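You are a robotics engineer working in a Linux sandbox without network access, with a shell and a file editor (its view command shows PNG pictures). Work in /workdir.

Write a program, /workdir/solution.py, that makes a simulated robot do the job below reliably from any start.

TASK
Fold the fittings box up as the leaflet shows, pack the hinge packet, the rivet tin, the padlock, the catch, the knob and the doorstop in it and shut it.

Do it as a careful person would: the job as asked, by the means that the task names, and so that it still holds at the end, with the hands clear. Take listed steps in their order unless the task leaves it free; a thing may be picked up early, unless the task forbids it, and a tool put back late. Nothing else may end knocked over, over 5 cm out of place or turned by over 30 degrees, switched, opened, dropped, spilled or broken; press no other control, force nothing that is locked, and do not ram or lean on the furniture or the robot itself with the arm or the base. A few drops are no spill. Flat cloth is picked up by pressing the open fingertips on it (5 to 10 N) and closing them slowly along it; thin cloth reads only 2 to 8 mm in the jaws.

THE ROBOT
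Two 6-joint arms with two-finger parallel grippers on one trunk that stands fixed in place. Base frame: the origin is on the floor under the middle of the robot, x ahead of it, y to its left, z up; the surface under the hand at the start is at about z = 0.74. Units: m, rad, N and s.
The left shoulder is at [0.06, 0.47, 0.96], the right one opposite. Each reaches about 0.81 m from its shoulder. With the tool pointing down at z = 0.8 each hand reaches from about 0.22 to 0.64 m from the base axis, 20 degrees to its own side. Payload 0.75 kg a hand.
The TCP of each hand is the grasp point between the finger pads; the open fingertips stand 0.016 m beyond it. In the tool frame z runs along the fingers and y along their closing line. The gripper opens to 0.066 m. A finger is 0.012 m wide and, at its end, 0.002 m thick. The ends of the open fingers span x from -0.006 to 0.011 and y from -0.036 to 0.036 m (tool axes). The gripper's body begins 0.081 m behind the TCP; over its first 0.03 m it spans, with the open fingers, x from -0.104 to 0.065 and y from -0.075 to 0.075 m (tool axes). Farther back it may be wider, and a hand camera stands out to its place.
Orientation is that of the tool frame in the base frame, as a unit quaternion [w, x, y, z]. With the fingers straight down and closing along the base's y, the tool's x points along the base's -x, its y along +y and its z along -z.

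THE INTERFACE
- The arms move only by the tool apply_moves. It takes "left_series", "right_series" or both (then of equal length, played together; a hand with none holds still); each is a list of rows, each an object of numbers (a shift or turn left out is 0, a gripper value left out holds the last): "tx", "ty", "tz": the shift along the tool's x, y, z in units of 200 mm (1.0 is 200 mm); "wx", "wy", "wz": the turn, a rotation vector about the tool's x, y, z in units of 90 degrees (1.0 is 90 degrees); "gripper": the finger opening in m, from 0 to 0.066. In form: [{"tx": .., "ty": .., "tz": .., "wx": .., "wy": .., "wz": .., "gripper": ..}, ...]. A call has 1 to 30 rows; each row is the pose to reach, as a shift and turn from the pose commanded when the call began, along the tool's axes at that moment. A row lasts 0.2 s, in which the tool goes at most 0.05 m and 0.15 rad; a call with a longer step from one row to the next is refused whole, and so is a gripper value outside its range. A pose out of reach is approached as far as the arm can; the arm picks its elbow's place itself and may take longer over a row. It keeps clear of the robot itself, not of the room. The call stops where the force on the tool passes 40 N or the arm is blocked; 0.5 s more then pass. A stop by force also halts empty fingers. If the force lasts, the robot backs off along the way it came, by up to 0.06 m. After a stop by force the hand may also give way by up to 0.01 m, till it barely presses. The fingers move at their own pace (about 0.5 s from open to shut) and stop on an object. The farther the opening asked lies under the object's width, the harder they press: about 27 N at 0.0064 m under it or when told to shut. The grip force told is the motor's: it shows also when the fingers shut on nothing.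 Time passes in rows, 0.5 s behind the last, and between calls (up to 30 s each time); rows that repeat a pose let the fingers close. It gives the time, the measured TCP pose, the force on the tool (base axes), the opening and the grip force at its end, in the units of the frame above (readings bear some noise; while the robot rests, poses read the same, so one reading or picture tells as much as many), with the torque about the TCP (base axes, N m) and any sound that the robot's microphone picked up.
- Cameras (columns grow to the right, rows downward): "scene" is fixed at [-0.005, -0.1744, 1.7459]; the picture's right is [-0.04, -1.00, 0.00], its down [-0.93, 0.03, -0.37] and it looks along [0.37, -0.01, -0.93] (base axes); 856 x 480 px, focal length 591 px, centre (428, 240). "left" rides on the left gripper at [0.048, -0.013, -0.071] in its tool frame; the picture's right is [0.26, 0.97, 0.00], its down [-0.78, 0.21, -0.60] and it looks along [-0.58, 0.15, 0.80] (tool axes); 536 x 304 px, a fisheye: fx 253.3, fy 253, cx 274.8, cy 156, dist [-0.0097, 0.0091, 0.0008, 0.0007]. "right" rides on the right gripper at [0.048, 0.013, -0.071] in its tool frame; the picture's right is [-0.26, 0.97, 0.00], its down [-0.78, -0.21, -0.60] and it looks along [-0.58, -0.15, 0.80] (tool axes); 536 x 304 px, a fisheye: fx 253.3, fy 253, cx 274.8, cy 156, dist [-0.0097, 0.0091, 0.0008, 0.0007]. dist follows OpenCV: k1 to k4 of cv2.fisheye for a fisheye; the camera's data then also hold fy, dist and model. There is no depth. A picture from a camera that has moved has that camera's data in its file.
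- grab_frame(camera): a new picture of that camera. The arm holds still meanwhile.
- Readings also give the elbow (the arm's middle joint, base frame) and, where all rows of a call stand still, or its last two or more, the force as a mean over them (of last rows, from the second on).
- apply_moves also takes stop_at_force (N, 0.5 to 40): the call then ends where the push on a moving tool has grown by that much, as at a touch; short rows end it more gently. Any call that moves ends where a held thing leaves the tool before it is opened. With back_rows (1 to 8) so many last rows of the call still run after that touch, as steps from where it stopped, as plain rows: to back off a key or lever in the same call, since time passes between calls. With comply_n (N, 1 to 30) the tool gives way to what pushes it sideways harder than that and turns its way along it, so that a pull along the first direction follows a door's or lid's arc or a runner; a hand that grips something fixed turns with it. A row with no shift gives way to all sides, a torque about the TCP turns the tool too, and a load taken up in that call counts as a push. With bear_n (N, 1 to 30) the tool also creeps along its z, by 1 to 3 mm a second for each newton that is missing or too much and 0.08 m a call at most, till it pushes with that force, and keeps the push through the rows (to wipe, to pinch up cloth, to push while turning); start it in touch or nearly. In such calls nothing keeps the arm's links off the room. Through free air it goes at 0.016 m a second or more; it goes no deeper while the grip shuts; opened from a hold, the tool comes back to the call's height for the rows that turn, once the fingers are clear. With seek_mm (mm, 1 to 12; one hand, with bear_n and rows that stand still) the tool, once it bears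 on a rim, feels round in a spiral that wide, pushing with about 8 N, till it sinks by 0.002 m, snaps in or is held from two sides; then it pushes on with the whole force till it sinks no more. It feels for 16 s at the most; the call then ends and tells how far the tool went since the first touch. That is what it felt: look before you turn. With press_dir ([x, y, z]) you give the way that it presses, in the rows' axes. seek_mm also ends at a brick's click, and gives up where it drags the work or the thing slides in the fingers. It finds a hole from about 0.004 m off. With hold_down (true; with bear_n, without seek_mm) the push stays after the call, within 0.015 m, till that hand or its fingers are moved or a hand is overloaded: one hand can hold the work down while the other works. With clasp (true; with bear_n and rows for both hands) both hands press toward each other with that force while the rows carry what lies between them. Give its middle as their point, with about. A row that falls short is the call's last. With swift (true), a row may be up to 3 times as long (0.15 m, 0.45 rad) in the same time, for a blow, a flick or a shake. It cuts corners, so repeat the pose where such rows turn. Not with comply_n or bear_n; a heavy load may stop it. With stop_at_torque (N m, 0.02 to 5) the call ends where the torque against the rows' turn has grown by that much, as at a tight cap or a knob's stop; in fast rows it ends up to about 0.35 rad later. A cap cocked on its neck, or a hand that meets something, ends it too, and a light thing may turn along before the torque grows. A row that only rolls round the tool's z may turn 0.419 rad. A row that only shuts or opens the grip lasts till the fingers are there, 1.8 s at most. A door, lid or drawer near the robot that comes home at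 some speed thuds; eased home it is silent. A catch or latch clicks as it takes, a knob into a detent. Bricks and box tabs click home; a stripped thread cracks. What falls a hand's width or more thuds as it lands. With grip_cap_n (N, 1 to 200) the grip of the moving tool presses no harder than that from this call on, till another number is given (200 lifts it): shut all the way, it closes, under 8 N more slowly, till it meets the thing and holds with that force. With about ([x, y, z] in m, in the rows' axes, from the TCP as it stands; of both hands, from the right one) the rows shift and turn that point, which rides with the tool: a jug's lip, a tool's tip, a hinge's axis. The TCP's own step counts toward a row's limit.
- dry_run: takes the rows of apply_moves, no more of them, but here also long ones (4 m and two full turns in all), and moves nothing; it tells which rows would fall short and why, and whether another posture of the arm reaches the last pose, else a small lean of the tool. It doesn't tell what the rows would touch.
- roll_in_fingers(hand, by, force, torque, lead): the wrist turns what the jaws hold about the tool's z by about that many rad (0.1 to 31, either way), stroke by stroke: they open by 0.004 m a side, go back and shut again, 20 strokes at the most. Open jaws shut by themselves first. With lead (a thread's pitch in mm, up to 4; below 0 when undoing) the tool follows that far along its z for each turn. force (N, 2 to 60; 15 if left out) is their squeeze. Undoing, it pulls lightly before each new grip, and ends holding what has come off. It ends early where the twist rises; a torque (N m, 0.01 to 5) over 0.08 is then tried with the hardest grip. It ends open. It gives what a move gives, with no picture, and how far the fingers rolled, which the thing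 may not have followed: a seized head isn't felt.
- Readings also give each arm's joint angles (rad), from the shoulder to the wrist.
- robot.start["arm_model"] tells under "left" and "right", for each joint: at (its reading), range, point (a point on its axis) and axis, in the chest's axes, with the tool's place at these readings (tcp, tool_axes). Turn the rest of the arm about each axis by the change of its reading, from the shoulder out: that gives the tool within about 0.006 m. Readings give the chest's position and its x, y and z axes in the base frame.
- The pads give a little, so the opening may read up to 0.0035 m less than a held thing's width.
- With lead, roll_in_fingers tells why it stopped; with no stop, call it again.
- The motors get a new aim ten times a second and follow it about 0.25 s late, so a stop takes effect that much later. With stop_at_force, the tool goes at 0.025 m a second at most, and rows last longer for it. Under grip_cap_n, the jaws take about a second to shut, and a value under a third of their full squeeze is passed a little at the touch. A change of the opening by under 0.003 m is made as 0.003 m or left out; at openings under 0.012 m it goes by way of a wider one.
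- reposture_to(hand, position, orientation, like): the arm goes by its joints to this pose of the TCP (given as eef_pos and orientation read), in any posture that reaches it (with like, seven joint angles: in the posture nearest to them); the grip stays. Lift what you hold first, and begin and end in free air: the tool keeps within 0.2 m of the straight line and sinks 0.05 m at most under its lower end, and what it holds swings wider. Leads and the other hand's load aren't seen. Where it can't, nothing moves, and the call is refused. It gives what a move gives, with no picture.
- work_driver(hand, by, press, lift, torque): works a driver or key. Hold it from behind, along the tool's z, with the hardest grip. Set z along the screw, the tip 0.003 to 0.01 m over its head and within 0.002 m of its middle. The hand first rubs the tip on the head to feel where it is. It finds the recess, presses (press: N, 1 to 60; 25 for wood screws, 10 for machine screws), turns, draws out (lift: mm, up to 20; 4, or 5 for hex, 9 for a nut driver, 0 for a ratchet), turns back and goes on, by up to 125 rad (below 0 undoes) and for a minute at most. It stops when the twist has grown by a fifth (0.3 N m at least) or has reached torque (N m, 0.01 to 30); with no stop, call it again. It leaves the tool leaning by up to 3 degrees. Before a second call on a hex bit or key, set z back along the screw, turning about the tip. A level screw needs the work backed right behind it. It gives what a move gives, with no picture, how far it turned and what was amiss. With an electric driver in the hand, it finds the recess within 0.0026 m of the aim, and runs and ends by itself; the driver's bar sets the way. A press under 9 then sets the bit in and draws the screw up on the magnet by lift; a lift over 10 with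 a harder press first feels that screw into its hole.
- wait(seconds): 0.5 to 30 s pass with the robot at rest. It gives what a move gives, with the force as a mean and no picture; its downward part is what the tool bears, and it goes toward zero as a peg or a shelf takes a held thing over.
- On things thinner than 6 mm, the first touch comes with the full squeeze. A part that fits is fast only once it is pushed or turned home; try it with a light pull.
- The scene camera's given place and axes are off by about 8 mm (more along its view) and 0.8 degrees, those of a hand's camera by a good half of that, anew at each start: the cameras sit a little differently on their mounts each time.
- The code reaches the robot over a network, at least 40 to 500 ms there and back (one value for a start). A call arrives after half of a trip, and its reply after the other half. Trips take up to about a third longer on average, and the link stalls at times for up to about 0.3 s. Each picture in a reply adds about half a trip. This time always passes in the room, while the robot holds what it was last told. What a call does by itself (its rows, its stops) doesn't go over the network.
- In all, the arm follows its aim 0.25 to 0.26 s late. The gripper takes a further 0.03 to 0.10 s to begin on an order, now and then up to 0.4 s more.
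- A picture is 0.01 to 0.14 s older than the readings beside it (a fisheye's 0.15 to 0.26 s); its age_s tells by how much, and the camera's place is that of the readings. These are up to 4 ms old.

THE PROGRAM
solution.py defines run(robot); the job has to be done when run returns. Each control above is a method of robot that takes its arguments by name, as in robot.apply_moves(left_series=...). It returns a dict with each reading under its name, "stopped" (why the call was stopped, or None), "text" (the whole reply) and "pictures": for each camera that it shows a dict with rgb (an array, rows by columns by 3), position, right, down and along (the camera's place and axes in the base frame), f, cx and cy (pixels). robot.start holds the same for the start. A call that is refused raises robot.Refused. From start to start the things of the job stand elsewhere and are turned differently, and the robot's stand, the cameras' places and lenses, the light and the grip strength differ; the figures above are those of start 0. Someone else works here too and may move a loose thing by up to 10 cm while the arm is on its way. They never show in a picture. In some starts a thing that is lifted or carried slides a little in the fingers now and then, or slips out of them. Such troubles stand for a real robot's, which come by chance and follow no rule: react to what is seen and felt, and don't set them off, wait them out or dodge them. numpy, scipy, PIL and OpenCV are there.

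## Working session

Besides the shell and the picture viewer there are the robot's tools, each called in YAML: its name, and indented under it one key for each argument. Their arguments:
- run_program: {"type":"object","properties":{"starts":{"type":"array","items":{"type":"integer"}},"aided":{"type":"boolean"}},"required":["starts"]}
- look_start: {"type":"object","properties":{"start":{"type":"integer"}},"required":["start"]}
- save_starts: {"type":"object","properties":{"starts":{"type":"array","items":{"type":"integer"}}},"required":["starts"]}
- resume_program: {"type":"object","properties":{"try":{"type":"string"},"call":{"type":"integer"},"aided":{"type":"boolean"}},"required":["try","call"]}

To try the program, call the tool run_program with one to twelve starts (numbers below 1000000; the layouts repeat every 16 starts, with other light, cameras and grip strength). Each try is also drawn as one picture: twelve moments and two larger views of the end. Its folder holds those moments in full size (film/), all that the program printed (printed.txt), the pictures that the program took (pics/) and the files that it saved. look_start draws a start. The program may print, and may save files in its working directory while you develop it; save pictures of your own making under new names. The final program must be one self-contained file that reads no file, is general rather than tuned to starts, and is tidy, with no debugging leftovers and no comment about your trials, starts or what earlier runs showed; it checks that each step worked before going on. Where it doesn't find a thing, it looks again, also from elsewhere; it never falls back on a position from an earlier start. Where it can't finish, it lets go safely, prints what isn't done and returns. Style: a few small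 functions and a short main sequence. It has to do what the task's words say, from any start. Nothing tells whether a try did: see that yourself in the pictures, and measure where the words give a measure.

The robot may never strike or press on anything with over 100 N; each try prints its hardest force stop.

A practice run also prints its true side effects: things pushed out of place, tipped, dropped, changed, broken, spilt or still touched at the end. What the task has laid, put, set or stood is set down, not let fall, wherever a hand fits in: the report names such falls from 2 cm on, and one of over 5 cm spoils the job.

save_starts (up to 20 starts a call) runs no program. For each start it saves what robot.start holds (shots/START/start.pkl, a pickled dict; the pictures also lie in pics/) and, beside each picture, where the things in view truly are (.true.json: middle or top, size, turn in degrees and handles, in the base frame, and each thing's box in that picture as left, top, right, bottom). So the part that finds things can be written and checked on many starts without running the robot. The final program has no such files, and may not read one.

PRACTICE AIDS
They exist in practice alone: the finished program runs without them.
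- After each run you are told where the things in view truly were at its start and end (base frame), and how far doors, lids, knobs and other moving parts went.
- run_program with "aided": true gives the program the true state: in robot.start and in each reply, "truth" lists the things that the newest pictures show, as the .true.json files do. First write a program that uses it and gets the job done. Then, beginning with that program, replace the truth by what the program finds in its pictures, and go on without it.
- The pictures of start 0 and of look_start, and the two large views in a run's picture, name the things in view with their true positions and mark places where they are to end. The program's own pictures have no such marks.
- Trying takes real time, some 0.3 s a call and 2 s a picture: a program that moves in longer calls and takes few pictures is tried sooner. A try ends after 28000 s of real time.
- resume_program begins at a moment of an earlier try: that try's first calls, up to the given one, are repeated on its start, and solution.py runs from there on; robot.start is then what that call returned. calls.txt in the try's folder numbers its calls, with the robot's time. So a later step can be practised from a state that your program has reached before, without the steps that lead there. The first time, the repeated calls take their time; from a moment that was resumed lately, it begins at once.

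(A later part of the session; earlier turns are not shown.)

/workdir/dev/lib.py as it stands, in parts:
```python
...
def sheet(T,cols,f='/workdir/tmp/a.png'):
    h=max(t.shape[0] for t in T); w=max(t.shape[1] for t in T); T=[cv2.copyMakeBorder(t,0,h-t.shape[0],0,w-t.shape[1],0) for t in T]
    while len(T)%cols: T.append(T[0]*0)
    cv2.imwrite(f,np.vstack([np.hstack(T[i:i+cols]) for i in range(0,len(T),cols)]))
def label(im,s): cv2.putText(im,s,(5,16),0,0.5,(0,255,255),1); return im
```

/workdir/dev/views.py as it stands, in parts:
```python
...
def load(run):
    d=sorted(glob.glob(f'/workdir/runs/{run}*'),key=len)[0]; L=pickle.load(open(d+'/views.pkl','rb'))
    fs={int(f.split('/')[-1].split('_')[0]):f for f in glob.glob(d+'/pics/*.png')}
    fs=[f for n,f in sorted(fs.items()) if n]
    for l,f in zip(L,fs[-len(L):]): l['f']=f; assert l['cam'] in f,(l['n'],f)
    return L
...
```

save_starts:
  starts: [220,221,222,223,224,225,226,227,228,229,230,231,232,233,234,235,236,237,238,239]

```text
shots/220: start.pkl, pics/000_scene.true.json, pics/000_right.true.json, pics/000_left.true.json
shots/221: start.pkl, pics/000_scene.true.json, pics/000_right.true.json, pics/000_left.true.json
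shots/222: start.pkl, pics/000_scene.true.json, pics/000_right.true.json, pics/000_left.true.json
shots/223: start.pkl, pics/000_scene.true.json, pics/000_right.true.json, pics/000_left.true.json
shots/224: start.pkl, pics/000_scene.true.json, pics/000_right.true.json, pics/000_left.true.json
shots/225: start.pkl, pics/000_scene.true.json, pics/000_right.true.json, pics/000_left.true.json
shots/226: start.pkl, pics/000_scene.true.json, pics/000_right.true.json, pics/000_left.true.json
shots/227: start.pkl, pics/000_scene.true.json, pics/000_right.true.json, pics/000_left.true.json
shots/228: start.pkl, pics/000_scene.true.json, pics/000_right.true.json, pics/000_left.true.json
shots/229: start.pkl, pics/000_scene.true.json, pics/000_right.true.json, pics/000_left.true.json
shots/230: start.pkl, pics/000_scene.true.json, pics/000_right.true.json, pics/000_left.true.json
shots/231: start.pkl, pics/000_scene.true.json, pics/000_right.true.json, pics/000_left.true.json
shots/232: start.pkl, pics/000_scene.true.json, pics/000_right.true.json, pics/000_left.true.json
shots/233: start.pkl, pics/000_scene.true.json, pics/000_right.true.json, pics/000_left.true.json
shots/234: start.pkl, pics/000_scene.true.json, pics/000_right.true.json, pics/000_left.true.json
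shots/235: start.pkl, pics/000_scene.true.json, pics/000_right.true.json, pics/000_left.true.json
shots/236: start.pkl, pics/000_scene.true.json, pics/000_right.true.json, pics/000_left.true.json
shots/237: start.pkl, pics/000_scene.true.json, pics/000_right.true.json, pics/000_left.true.json
shots/238: start.pkl, pics/000_scene.true.json, pics/000_right.true.json, pics/000_left.true.json
shots/239: start.pkl, pics/000_scene.true.json, pics/000_right.true.json, pics/000_left.true.json
```

```bash
cd /workdir/dev; cat > t6.py <<'E'
from lib import *
import json
L=[]
for s in range(200,240):
    d=json.load(open(f'/workdir/shots/{s}/pics/000_scene.json')); p=np.array(d['position'])-(0.42,0,0.74)
    L.append((np.degrees(np.arctan2(p[2],np.hypot(p[0],p[1]))),s,np.round(d['position'],2),round(d['f']),round(d['f']/np.linalg.norm(p))))
L.sort(key=lambda t:t[0])
print([(round(l[0]),l[1],l[4]) for l in L])
sheet([label(cv2.resize(cv2.imread(f'/workdir/shots/{l[1]}/pics/000_scene.png'),(535,300)),str(l[1])) for l in L[:9]],3)
E
python3 t6.py
```

```text
[(41, 209, 541), (56, 225, 365), (58, 227, 533), (65, 217, 432), (65, 229, 520), (66, 208, 494), (68, 233, 465), (69, 200, 410), (69, 207, 469), (70, 202, 468), (70, 232, 394), (70, 230, 455), (70, 210, 383), (70, 231, 460), (71, 222, 622), (71, 213, 465), (71, 228, 418), (71, 224, 462), (71, 226, 471), (72, 201, 369), (72, 238, 465), (72, 239, 448), (73, 218, 472), (73, 205, 471), (73, 219, 493), (73, 215, 515), (74, 223, 472), (74, 235, 591), (75, 237, 552), (76, 236, 334), (76, 216, 405), (76, 206, 555), (77, 234, 412), (77, 211, 438), (77, 221, 376), (77, 203, 612), (77, 204, 581), (77, 214, 583), (78, 212, 498), (79, 220, 437)]
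```

View /workdir/tmp/a.png

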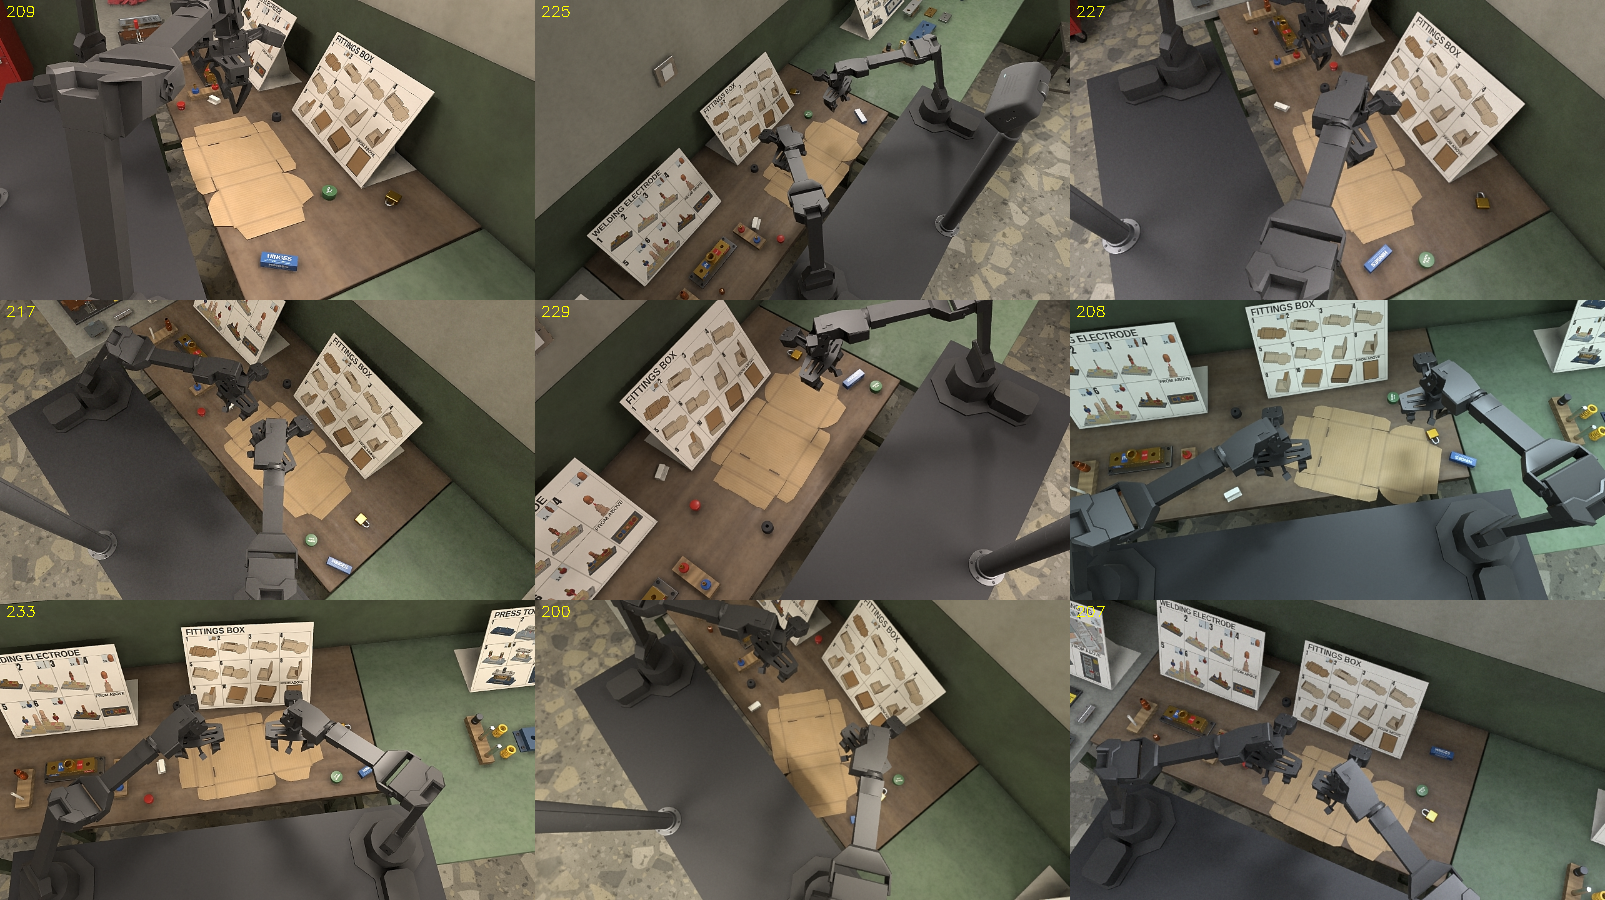

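```bash
cd /workdir; wc -l src/*.py; cat src/a_*.py src/b_*.py
```

```text
   70 src/a_geom.py
  147 src/b_box.py
  163 src/c_view.py
  157 src/d_arm.py
  211 src/e_find.py
  154 src/f_rig.py
  192 src/g_job.py
  154 src/h_carry.py
  314 src/i_fold.py
  201 src/j_lid.py
  142 src/k_main.py
 1905 total
"""Folds the fittings box, packs the six fittings in it and shuts it.

Lengths are in mm, forces in N and angles in degrees (joint angles in rad). The box's own frame has its origin on
the bench under the middle of its base, u toward the far side wall and v toward the front wall.
"""
import re
from collections import namedtuple
from itertools import cycle, product

import cv2
import numpy as np
from numpy.linalg import norm
from scipy.optimize import least_squares
from scipy.spatial import cKDTree
from scipy.spatial.transform import Rotation

BENCH = 740.0


class Failed(Exception):
    """A step could not be done."""


# ---------------------------------------------------------------- geometry

def vec(*values):
    return np.array(values, float)


UP = vec(0, 0, 1)


def unit(v):
    return v / (norm(v, axis=-1, keepdims=True) + 1e-12)


def ramp(x, start, end):
    return np.clip((x - start) / (end - start), 0, 1)


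def rotation(vector):
    return cv2.Rodrigues(np.asarray(vector, float))[0]


def rotation_vector(R):
    return Rotation.from_matrix(R).as_rotvec()


def about(axis, radians):
    R, j, k = np.eye(3), (axis + 1) % 3, (axis + 2) % 3
    R[j, j] = R[k, k] = np.cos(radians)
    R[k, j], R[j, k] = np.sin(radians), -np.sin(radians)
    return R


def yawed(degrees):
    return about(2, np.radians(degrees))


def tool(azimuth, lean):
    """Tool axes with the fingers leaning from straight down toward the azimuth and closing across it."""
    return yawed(azimuth) @ about(1, -np.radians(lean)) @ np.diag([-1., 1, -1])


def inside(polygon, points):
    x, y, a, b = points[:, :1], points[:, 1:2], polygon, np.roll(polygon, -1, 0)
    slope = (b[:, 0] - a[:, 0]) / (b[:, 1] - a[:, 1] + 1e-9)
    return (((a[:, 1] > y) != (b[:, 1] > y)) & (x < a[:, 0] + (y - a[:, 1]) * slope)).sum(1) % 2 == 1


# ---------------------------------------------------------------- the box

Panel = namedtuple('Panel', 'parent hinge axis outline')
SKIN = 1.5  # half the card's thickness; the hinges lie half way through it


def mirrored(points, su=1, sv=1):
    return np.array(points, float)[::su * sv] * (su, sv)


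def symmetric(*half):
    return np.vstack([half, mirrored(half, -1)])


def make_panels():
    """The blank's panels, each after its parent, with counter-clockwise outlines."""
    panels = {
        'base': Panel(None, (0, 0), (1, 0), symmetric((96.4, -74.1), (96.4, 74.1))),
        'front': Panel('base', (0, 74.1), (1, 0), symmetric((97.7, 74.1), (97.7, 125.2))),
        'top': Panel('front', (0, 125.2), (1, 0), symmetric((93.7, 125.2), (93.7, 131.9))),
        'inner': Panel('top', (0, 131.9), (1, 0),
                       symmetric((93.7, 131.9), (90.8, 180), (71, 180), (69, 183), (38, 183), (36, 180))),
        'back': Panel('base', (0, -74.1), (-1, 0), symmetric((96.3, -125), (96.3, -74.1))),
        'lid': Panel('back', (0, -125), (-1, 0), symmetric((92.3, -263.3), (92.3, -125))),
        'flap': Panel('lid', (0, -263.3), (-1, 0), symmetric((75.7, -306.1), (87.7, -263.3)))}
    side = [(96.4, -70.7), (147.8, -70.7), (147.8, 70.7), (96.4, 70.7)]
    ear = [(99.4, 70.7), (145.9, 70.7), (145.9, 110), (136, 129.7), (99.4, 129.7)]
    wing = [(92.3, -131), (92.3, -257), (135.5, -241), (135.5, -178), (121, -152.5), (112, -142.5), (101, -134)]
    for s, name in ((1, 'far'), (-1, 'near')):
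        panels[name + ' side'] = Panel('base', (96.4 * s, 0), (0, -s), mirrored(side, s))
        panels[name + ' front ear'] = Panel(name + ' side', (0, 70.7), (1, 0), mirrored(ear, s))
        panels[name + ' back ear'] = Panel(name + ' side', (0, -70.7), (-1, 0), mirrored(ear, s, -1))
        panels[name + ' wing'] = Panel('lid', (92.3 * s, 0), (0, -s), mirrored(wing, s))
    return panels


PANELS = make_panels()
INDEX = {name: i for i, name in enumerate(PANELS)}
SLOTS = [mirrored([(35, 65.2), (35, 69.7), (71, 69.7), (71, 65.2)], s) for s in (1, -1)]


def sample_borders(step=4):
    """Points on the panels' borders: place, direction, panel, and the hinge there (0 at a cut edge)."""
    rows = []
    for i, outline in [*enumerate(p.outline for p in PANELS.values()), *((0, slot) for slot in SLOTS)]:
        for a, b in zip(outline, np.roll(outline, -1, 0)):
            n, t = int(norm(b - a) / step), unit(b - a)
            points = a + np.outer((np.arange(n) + 0.5) / max(n, 1), b - a)
            hinge = np.zeros(n)
            for k, other in enumerate(PANELS.values()):
                hinge[inside(other.outline, points + 0.3 * vec(t[1], -t[0])) & (k != i)] = max(i, k)
            rows += [(*p, 0, *t, 0, i, h) for p, h in zip(points, hinge) if n > 1]
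    rows = np.array(rows)
    return rows[:, :3], rows[:, 3:6], rows[:, 6].astype(int), rows[:, 7].astype(int)


BORDER, BORDER_DIR, BORDER_PANEL, BORDER_HINGE = sample_borders()
RIM, OUTLINE, FLUTES = range(3)  # edges in a picture: a face ends, the card ends, or its cut edge is in view
GRID = vec(*product(range(-145, 150, 10), range(-303, 190, 10), [0]))
FACE_PANEL, FACE = zip(*((i, point) for i, p in enumerate(PANELS.values()) for point in GRID[inside(p.outline, GRID)]))


def hinges_of(scan):
    """The hinges that a scan names. Those that move together share one key."""
    return [str(name) for key in scan for name in np.atleast_1d(key)]


class Box:
    """Where the box lies, and how far each of its hinges is bent."""

    def __init__(self, x, y, yaw=0, angles=None):
        self.place, self.angles = vec(x, y, yaw), dict(angles or {})

    @property
    def axes(self):
        return yawed(self.place[2])

    def point(self, p):
        return vec(*self.place[:2], BENCH) + np.asarray(p, float) @ self.axes.T

    def local(self, p):
        return (p - vec(*self.place[:2], BENCH)) @ self.axes

    def angle(self, name):
        return self.angles.get(name, 0) if isinstance(name, str) else [*map(self.angle, name)]

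    def bent(self, angles):
        return Box(*self.place, {**self.angles, **angles})

    def variants(self, scan):
        """The box at each combination of the angles to try for some hinges."""
        options = [[*angles] or [self.angle(key)] for key, angles in scan.items()]
        return [self.bent(dict(zip(hinges_of(scan), np.hstack([[], *angles])))) for angles in product(*options)]

    def frames(self):
        """Each panel's axes and origin in the box's frame."""
        R, t = [np.eye(3)], [UP * SKIN]
        for name, panel in list(PANELS.items())[1:]:
            turn = rotation(vec(*panel.axis, 0) * np.radians(self.angle(name)))
            hinge, k = vec(*panel.hinge, 0), INDEX[panel.parent]
            R.append(R[k] @ turn)
            t.append(t[k] + R[k] @ (hinge - turn @ hinge))
        return np.array(R), np.array(t)

    def on(self, panel, p, angles):
        """Where a point of the flat blank gets to with its panel at these angles, and that panel's axes."""
        R, t = self.bent(angles).frames()
        return R[INDEX[panel]] @ vec(*p) + t[INDEX[panel]], R[INDEX[panel]]

    def carry(self, panels, points):
        R, t = self.frames()
        return self.point(np.einsum('nij,nj->ni', R[panels], points) + t[panels])

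    def faces(self):
        return self.carry([*FACE_PANEL], vec(*FACE))

    def surface(self):
        return np.vstack([self.carry(BORDER_PANEL, BORDER), self.faces()])

    def edges(self, eye):
        """The border points that an eye sees: their numbers, their places on the panels, and their kinds."""
        R, t = self.frames()
        eye = self.local(eye)
        eyes = np.einsum('kji,kj->ki', R, eye - t)
        sight = unit(eyes[BORDER_PANEL] - BORDER)
        outward = np.cross(BORDER_DIR, UP)
        away = unit(np.cross(BORDER_DIR, sight)) * np.sign(sight[:, 2:])
        sharp = np.abs([90] + [self.angle(name) for name in list(PANELS)[1:]])[BORDER_HINGE] > 35
        facing = (outward * sight).sum(1) * (BORDER_HINGE == 0) * (R[BORDER_PANEL, 2, 2] < 0.97)
        width = facing / norm(eyes[BORDER_PANEL] - BORDER, axis=1) * 2 * SKIN
        found = []
        for kind, shown, face, probe in ((RIM, sharp & (abs(sight[:, 2]) > 0.12), np.sign(sight[:, 2]), -outward),
                                         (OUTLINE, sharp, np.sign(away[:, 2]), away),
                                         (FLUTES, width > 0.009, 0 * width, outward)):
            ids = np.flatnonzero(shown)
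            places, panel = BORDER[ids] + np.outer(face[ids] * SKIN, UP), BORDER_PANEL[ids]
            probes = np.einsum('nij,nj->ni', R[panel], places + probe[ids]) + t[panel]
            clear = np.ones(len(ids), bool)
            for k, other in enumerate(PANELS.values()):
                p, level = (probes - t[k]) @ R[k], SKIN * np.sign(eyes[k, 2])
                behind = (p[:, 2] - level) * np.sign(level) < -0.5
                hits = p + (eyes[k] - p) * ((level - p[:, 2]) / (eyes[k, 2] - p[:, 2] + 1e-9))[:, None]
                backdrop = (kind == OUTLINE) & (abs(p[:, 2]) < abs(eyes[k, 2]))
                test = np.flatnonzero(clear & (panel != k) & (behind | backdrop))
                clear[test[inside(other.outline, hits[test])]] = False
            found.append((ids[clear], places[clear], np.full(clear.sum(), kind)))
        return [np.concatenate(part) for part in zip(*found)]
```

```bash
cd /workdir; cat src/c_*.py src/d_*.py
```

```text
# ---------------------------------------------------------------- pictures

FINGER = vec((7, -0.5, 18), (7, 4, 18), (12, -0.5, -60), (13, 27, -30), (16, 44, -45), (16, 46, -75))


class View:
    """A picture, the camera that took it, and which of its pixels the robot doesn't hide."""

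    def __init__(self, picture):
        u, _, v = np.linalg.svd(vec(picture['right'], picture['down'], picture['along']).T)
        self.position, self.axes = self.told = 1000 * vec(*picture['position']), u @ v
        self.focal = vec(picture['f'], picture.get('fy', picture['f']))
        self.centre = vec(picture['cx'], picture['cy']) - 0.5
        self.fisheye, self.doubt = picture.get('dist'), (0.7, 0.004)  # doubt: of the camera's place and axes
        self.rgb = np.asarray(picture['rgb'], np.float32)
        red, green, blue = cv2.split(cv2.GaussianBlur(self.rgb, (0, 0), 0.7))
        self.bright = np.log(0.55 * red + 0.45 * green + 12)
        self.tan = np.log((red + green + 16) / (2 * blue + 16))
        self.colour = cv2.merge([self.bright, self.tan, np.log((red + 8) / (green + 8))])
        self.free = np.ones(red.shape, np.uint8)
        if self.fisheye is not None:
            rows, columns = np.indices(red.shape)
            self.free[np.hypot(columns - self.centre[0], rows - self.centre[1]) > 1.04 * self.focal[0]] = 0

    def adjust(self, error):
        self.position, self.axes = self.position + error[:3], self.axes @ rotation(error[3:])

    def stretch(self, angle):
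        return 1 + sum(k * angle ** (2 * i + 2) for i, k in enumerate(self.fisheye))

    def pixels(self, points, error=np.zeros(6)):
        p = (points - self.position - error[:3]) @ self.axes @ rotation(error[3:])
        if self.fisheye is None:
            return p[..., :2] / np.maximum(p[..., 2:], 1) * self.focal + self.centre
        angle = np.arctan2(norm(p[..., :2], axis=-1, keepdims=True), p[..., 2:])
        return unit(p[..., :2]) * angle * self.stretch(angle) * self.focal + self.centre

    def rays(self, pixels):
        m = (np.asarray(pixels, float) - self.centre) / self.focal
        radius = norm(m, axis=-1, keepdims=True)
        angle = np.arctan(radius) if self.fisheye is None else radius / self.stretch(radius / self.stretch(radius))
        return np.concatenate([unit(m) * np.sin(angle), np.cos(angle)], -1) @ self.axes.T

    def on_level(self, pixels, z):
        rays = self.rays(pixels)
        return self.position + rays * (z - self.position[2]) / np.minimum(rays[..., 2:], -1e-3)

    @staticmethod
    def sample(image, pixels, mode=cv2.INTER_LINEAR):
        grid = pixels.astype(np.float32).reshape(len(pixels), -1, 2)
        return cv2.remap(image, grid, None, mode).reshape(pixels.shape[:-1] + image.shape[2:])

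    def shows(self, pixels):
        return self.sample(self.free, pixels, cv2.INTER_NEAREST) > 0

    def hull(self, points):
        return cv2.convexHull(np.clip(self.pixels(points), -3000, 3000).round().astype(np.int32))

    def hide(self, points):
        cv2.fillConvexPoly(self.free, self.hull(points), 0)

    def hide_fingers(self, position, axes, width):
        for side in (1, -1):
            corners = (np.vstack([FINGER, FINGER * (-1, 1, 1)]) + (0, width / 2, 0)) * (1, side, 1)
            self.hide(position + np.vstack([corners, *((corners + c) / 2 for c in corners)]) @ axes.T)

    def hide_balls(self, balls):
        ring = vec(*((np.cos(a), np.sin(a)) for a in np.arange(0, 6.2, 0.5)))
        for *centre, radius in balls:
            sight = unit(centre - self.position)
            if sight @ self.axes[:, 2] > 0.3:
                across = unit(np.cross(sight, self.axes[:, 0]))
                self.hide(centre + 1.15 * radius * ring @ vec(across, np.cross(sight, across)))

    def strays(self, points, error):
        """How many of some points that should show card are less tan than most of them are."""
        pixels = self.pixels(points, error)
        tan = self.sample(self.tan, pixels)[self.shows(pixels)]
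        return ramp(np.median(tan) - tan, 0.05, 0.12).sum() if len(tan) else 0

    def steps(self, pixels, normals, tangents, reach, kinds, level):
        """Offsets and strengths of what looks like each point's kind of edge, across that edge."""
        offsets = np.arange(-reach - 2, reach + 2.01, 0.5)
        grid = pixels[:, None] + normals[:, None] * offsets[:, None]
        seen = self.shows(grid)

        def fall(image):
            v = sum(self.sample(image, grid + unit(tangents)[:, None] * d) for d in (-1.2, 0, 1.2)) / 3
            return (v[:, 2:-6] + v[:, 3:-5] - v[:, 5:-3] - v[:, 6:-2]) / 2
        light, fluted = fall(self.bright), kinds == FLUTES
        s = np.where(kinds[:, None] == OUTLINE, 2 * fall(self.tan), np.where(level[:, None], light, 0.7 * abs(light)))
        if fluted.any():
            rows = vec(*(self.sample(self.bright, grid[fluted] + tangents[fluted, None] * d) for d in range(-6, 7, 2)))
            ripple = abs(rows[:-2] - 2 * rows[1:-1] + rows[2:])
            s[fluted] = cv2.GaussianBlur(np.median(ripple, 0), (15, 1), 3)[:, 4:-4] - 0.03
        seen = seen[:, :-8] & seen[:, 8:]
        a, b, c = s[:, :-2], s[:, 1:-1], s[:, 2:]
        peak = (b >= a) & (b > c) & (b > 0.035) & seen[:, :-2] & seen[:, 2:]
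        where = offsets[5:-5] + 0.25 * (a - c) / np.minimum(a - 2 * b + c, -1e-6)
        return np.where(peak, where, 0), np.where(peak, np.minimum(b / 0.2, 1), 0)


Fit = namedtuple('Fit', 'box cameras spread score share')


def fit_box(box, views, shift=4, hinges=None, scales=(6, 4, 2.5, 1.5, 1)):
    """Fits the box's place, some of its hinges and the cameras' errors to the edges in the pictures.

    shift and hinges tell how unsure each is; scales are the pixel distances over which edges attract.
    """
    hinges = hinges or {}
    own = 3 + len(hinges)
    sigma = np.r_[shift, shift, shift / 3, list(hinges.values()), np.repeat([view.doubt for view in views], 3)]

    def state(x):
        x = x * sigma
        bent = {name: box.angle(name) + change for name, change in zip(hinges, x[3:])}
        return Box(*box.place + x[:3], {**box.angles, **bent}), x[own:].reshape(-1, 6)

    def measure(k, view, x, scale):
        now, errors = state(x)
        ids, places, kinds = now.edges(view.position + errors[k, :3])
        keep = view.shows(view.pixels(now.carry(BORDER_PANEL[ids], places), errors[k]))
        ids, places, kinds = ids[keep], places[keep], kinds[keep]
        if not len(ids):
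            return np.zeros((0, len(x))), *np.zeros((2, 0, 4 * int(2 * scale + 2) - 1)), np.zeros(0)

        def project(x, nudge=0):
            moved, errors = state(x)
            return view.pixels(moved.carry(BORDER_PANEL[ids], places + nudge), errors[k])
        pixels = project(x)
        along = project(x, 0.1 * BORDER_DIR[ids]) - pixels
        normals = unit(along[:, ::-1] * (1, -1))
        normals *= np.sign(((project(x, 0.1 * np.cross(BORDER_DIR[ids], UP)) - pixels) * normals).sum(1))[:, None]
        slopes = np.zeros((len(ids), len(x)))
        for j in [*range(own), *range(own + 6 * k, own + 6 * k + 6)]:
            slopes[:, j] = ((project(x + 1e-3 * np.eye(len(x))[j]) - pixels) * normals).sum(1) * 1e3
        level = (now.frames()[0][BORDER_PANEL[ids], 2, 2] > 0.97) & (BORDER_HINGE[ids] == 0)
        weights = np.minimum(norm(along, axis=1) * 13, 1) * vec(1, 0.5, 1.5)[kinds]
        return slopes, *view.steps(pixels, normals, 10 * along, int(2 * scale + 2), kinds, level), weights

    x = np.zeros(len(sigma))
    for scale in scales:
        slopes, offsets, strengths, weights = map(np.concatenate, zip(*(
            measure(k, view, x, scale) for k, view in enumerate(views))))
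        change = np.zeros(len(x))
        for _ in range(5):
            pull = strengths ** 2 * np.exp(-0.5 * ((offsets - (slopes @ change)[:, None]) / scale) ** 2)
            total = pull.sum(1)
            match = total / (total + 0.25)
            trust = match * weights / (2 * scale ** 2)
            information = slopes.T @ (slopes * trust[:, None]) + np.eye(len(x))
            change = np.linalg.solve(information, slopes.T @ (trust * (pull * offsets).sum(1) / (total + 1e-9)) - x)
        x = x + change
    spread = np.linalg.inv(information) * np.outer(sigma, sigma)
    box, errors = state(x)
    stray = sum(view.strays(box.faces(), error) for view, error in zip(views, errors))
    score = (match - 0.15) @ weights - x @ x / 2 - 0.8 * stray
    return Fit(box, errors, spread, score, match @ weights / (weights.sum() + 5))


def best(fits):
    return max(fits, key=lambda fit: fit.score)
# ---------------------------------------------------------------- the arms

OPEN = 66.0
TIP = vec(3.5, 0, 17.5)  # the middle of the fingertips in the tool's frame
UPPER_ARM, FOREARM, HAND, KINK = 305.94, 300.0, 199.7, 0.1974
FLANGE = vec((0, 0, 1), (0, 1, 0), (-1, 0, 0))
LIMITS = vec((-3.054, 3.054), (-1.815, 1.221), (0.035, 3.106), (-3.054, 3.054), (-1.832, 2.199), (-3.054, 3.054))
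FRICTION = vec(3, 14, 8, 4, 4, 4) / 1000  # rad by which each joint lags behind its command
STIFFNESS = vec(73, 230, 250, 15, 37, 12) * 1000  # N mm per rad
LEVERS = vec(450, 450, 400, 150, 220, 90)  # mm that the hand sweeps per rad
SAG = vec(0, 34, 21, 0, 0, 0) / 1e6  # rad per mm of lever
FINGER_BALLS = vec((0, 1, 12, 7), (0, 4, 0, 9), (0, 8, -17, 14), (0, 12, -50, 26))
HAND_BALLS = vec((0, -55, -95, 26), (0, -20, -95, 28), (0, 20, -95, 28), (0, 55, -95, 26), (-78, 0, -100, 34),
                 (-45, 0, -105, 28), (50, 0, -80, 24), (0, 0, -135, 38), (0, 0, -170, 35))


class Goal(namedtuple('Goal', 'tip axes width push', defaults=(OPEN, np.zeros(3)))):
    """Where the fingertips are to be, how wide, and with what force they are to push there."""

    def shifted(self, by):
        return Goal(self.tip + by, self.axes, self.width)

    def raised(self, by):
        return self.shifted(UP * by)

    def backed(self, by):
        return self.shifted(-self.axes[:, 2] * by)

    def eased(self):
        return self.raised(0)

    def opened(self, width):
        return self._replace(width=width)

    def pushing(self, force):
        return self._replace(push=self.push + force)


def at(box, p, axes, width=OPEN, finger=0, push=(0, 0, 0)):
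    """The goal, given in the box's frame, that puts the lowest edge of the tips, or of one finger's, at a point."""
    axes = box.axes @ axes
    corner = vec(-4.5 * np.clip(8 * axes[2, 0], -1, 1), finger * width / 2, 0)
    return Goal(box.point(p) - axes @ corner, axes, width, box.axes @ vec(*push))


class Arm:
    """One arm: its kinematics, its calibration, and the commands that make up for its soft joints."""

    def __init__(self, name, start):
        self.name, self.side = name, 1 if name == 'left' else -1
        self.mirror, self.shoulder = np.diag([1., -self.side, 1]), vec(60, 470 * self.side, 960)
        self.offsets, self.sense = np.zeros((2, 6))
        self.cargo, self.holding = np.zeros((0, 4)), None
        self.park = Goal(vec(300, 620 * self.side, 980), tool(-20 * self.side, 5))
        self.read(start)
        self.rest()
        self.command = self.told

    def read(self, reply):
        self.reading = vec(*reply[self.name + '_joint angles'])[[0, 1, 3, 4, 5, 6]]
        w, x, y, z = reply[self.name + '_orientation']
        self.width = float(np.clip(1000 * reply[self.name + '_grip_width'], 0, OPEN))
        self.told = 1000 * vec(*reply[self.name + '_eef_pos']), Rotation.from_quat([x, y, z, w]).as_matrix(), self.width
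        self.joints = self.reading + self.offsets
        self.position, self.axes = self.correct(*self.told[:2], self.reading, self.offsets, np.zeros(6))
        self.tip = self.position + self.axes @ TIP

    def rest(self):
        """Makes the measured pose the goal."""
        self.goal, self.target = Goal(self.tip, self.axes, self.width), self.joints
        self.load, self.bias = np.zeros((2, 6))
        self.steady = False  # whether the commands keep to the same side of the joints' friction

    def rebase(self):
        """Makes the measured pose the goal but keeps up the push, so that no error of place adds to it."""
        self.goal, self.bias = Goal(self.tip, self.axes, *self.goal[2:]), np.zeros(6)
        return self.goal

    def correct(self, position, axes, reading, offsets, mount):
        """The true pose of something on the hand, from the pose told and the errors of the joints and of its mount."""
        (p0, R0), (p1, R1) = self.forward(reading)[:2], self.forward(reading + offsets)[:2]
        return p1 + R1 @ (R0.T @ (position - p0) + mount[:3]), R1 @ R0.T @ axes @ rotation(mount[3:])

    def forward(self, q):
        """The tool's position and axes, and a point on each joint's axis and that axis."""
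        turned = about(2, q[0])
        elbow = turned @ about(1, q[1] + KINK)[:, 2] * UPPER_ARM
        forearm = turned @ about(1, q[1] + q[2] - np.pi / 2)
        wrist, rolled = elbow + forearm[:, 0] * FOREARM, forearm @ about(0, q[3])
        axes = rolled @ about(1, q[4]) @ about(0, q[5]) @ FLANGE
        points = self.shoulder + vec(0 * elbow, 0 * elbow, elbow, wrist, wrist, wrist) @ self.mirror
        turns = vec(UP, turned[:, 1], turned[:, 1], forearm[:, 0], rolled[:, 1], axes[:, 2]) @ self.mirror * -self.side
        axes = self.mirror @ axes @ self.mirror
        return points[3] + axes[:, 2] * HAND, axes, points, turns

    def solve(self, goal):
        """The joint angles for a goal, and by how many mm it could be missed and still be reached with ease."""
        wrist = self.mirror @ (goal.tip - goal.axes @ (TIP + UP * HAND) - self.shoulder)
        spare = UPPER_ARM + FOREARM - 2 - norm(wrist)
        span = norm(wrist) + min(spare, 0)
        heading = np.arctan2(wrist[1], wrist[0])
        pitch = np.arctan2(norm(wrist[:2]), wrist[2]) - KINK
        pitch -= np.arccos((UPPER_ARM ** 2 + span ** 2 - FOREARM ** 2) / (2 * UPPER_ARM * span))
        bend = np.pi + KINK - np.arccos((UPPER_ARM ** 2 + FOREARM ** 2 - span ** 2) / (2 * UPPER_ARM * FOREARM))
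        L = (about(2, heading) @ about(1, pitch + bend - np.pi / 2)).T @ self.mirror @ goal.axes @ self.mirror @ FLANGE.T
        q = vec(heading, pitch, bend, np.arctan2(L[1, 0], -L[2, 0]), np.arccos(np.clip(L[0, 0], -1, 1)),
                np.arctan2(L[0, 1], L[0, 2]))
        read = q - self.offsets
        return q, min(spare, 300 * min((read - LIMITS[:, 0]).min() - 0.03, (LIMITS[:, 1] - read).min() - 0.03,
                                       read[4] - 0.15, 2.4 - abs(read[3])))

    def ease(self, *goals):
        return min(self.solve(goal)[1] for goal in goals)

    def row(self, q, width, push=np.zeros(3)):
        """The pose to command so that the joints come to q, and push, against their sag and friction."""
        q = self.target + (q - self.target + np.pi) % (2 * np.pi) - np.pi
        position, axes, points, turns = self.forward(q)
        lever = np.cross(turns, position + axes @ TIP - points)
        load = lever @ push / STIFFNESS
        if not self.steady:
            self.sense = np.clip(self.sense + (q - self.target + load - self.load) / 0.003, -1, 1)
        self.target, self.load = q, load
        sag = -np.cross(turns, position - points)[:, 2] * SAG
        command = q - self.offsets - sag + FRICTION * self.sense + self.bias + load
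        return *self.forward(np.clip(command, *(LIMITS + (0.015, -0.015)).T))[:2], width

    def series(self, rows):
        """Rows as the robot takes them: relative to the pose last commanded."""
        origin, turn, _ = self.command
        return [dict(zip(('tx', 'ty', 'tz', 'wx', 'wy', 'wz', 'gripper'), map(float, (
            *(position - origin) @ turn / 200, *rotation_vector(turn.T @ axes) * 2 / np.pi,
            np.clip(width, 0, OPEN) / 1000)))) for position, axes, width in rows]

    def balls(self, q=None, width=None, whole=False):
        """Balls (x, y, z, radius) that fill the hand, what it holds and the forearm, or the whole arm."""
        position, axes, points, _ = self.forward(self.joints if q is None else q)
        finger = FINGER_BALLS + (0, (self.width if width is None else width) / 2, 0, 0)
        hand = np.vstack([finger, finger * (1, -1, 1, 1), HAND_BALLS, self.cargo])
        hand[:, :3] = position + hand[:, :3] @ axes.T
        links = [(*points[3] + (points[2] - points[3]) * t, 40) for t in (0, 0.2, 0.4, 0.6)]
        if whole:
            links += [(*points[2] + (end - points[2]) * t, 62) for end in points[[0, 3]] for t in (0, 0.2, 0.4)]
            links += [(*points[0] + (points[2] - points[0]) * t, 75) for t in (0, 0.2, 0.4)]
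        return np.vstack([hand, links])


def gap(balls, others):
    return (norm(balls[:, None, :3] - others[:, :3], axis=2) - balls[:, None, 3] - others[:, 3]).min()


def headroom(balls):
    """How far balls are from the bench and from the robot's trunk."""
    trunk = np.hypot(np.maximum(balls[:, 0] - 180, 0), np.maximum(balls[:, 2] - 870, 0))
    return np.minimum(trunk, balls[:, 2] - BENCH) - balls[:, 3]
```

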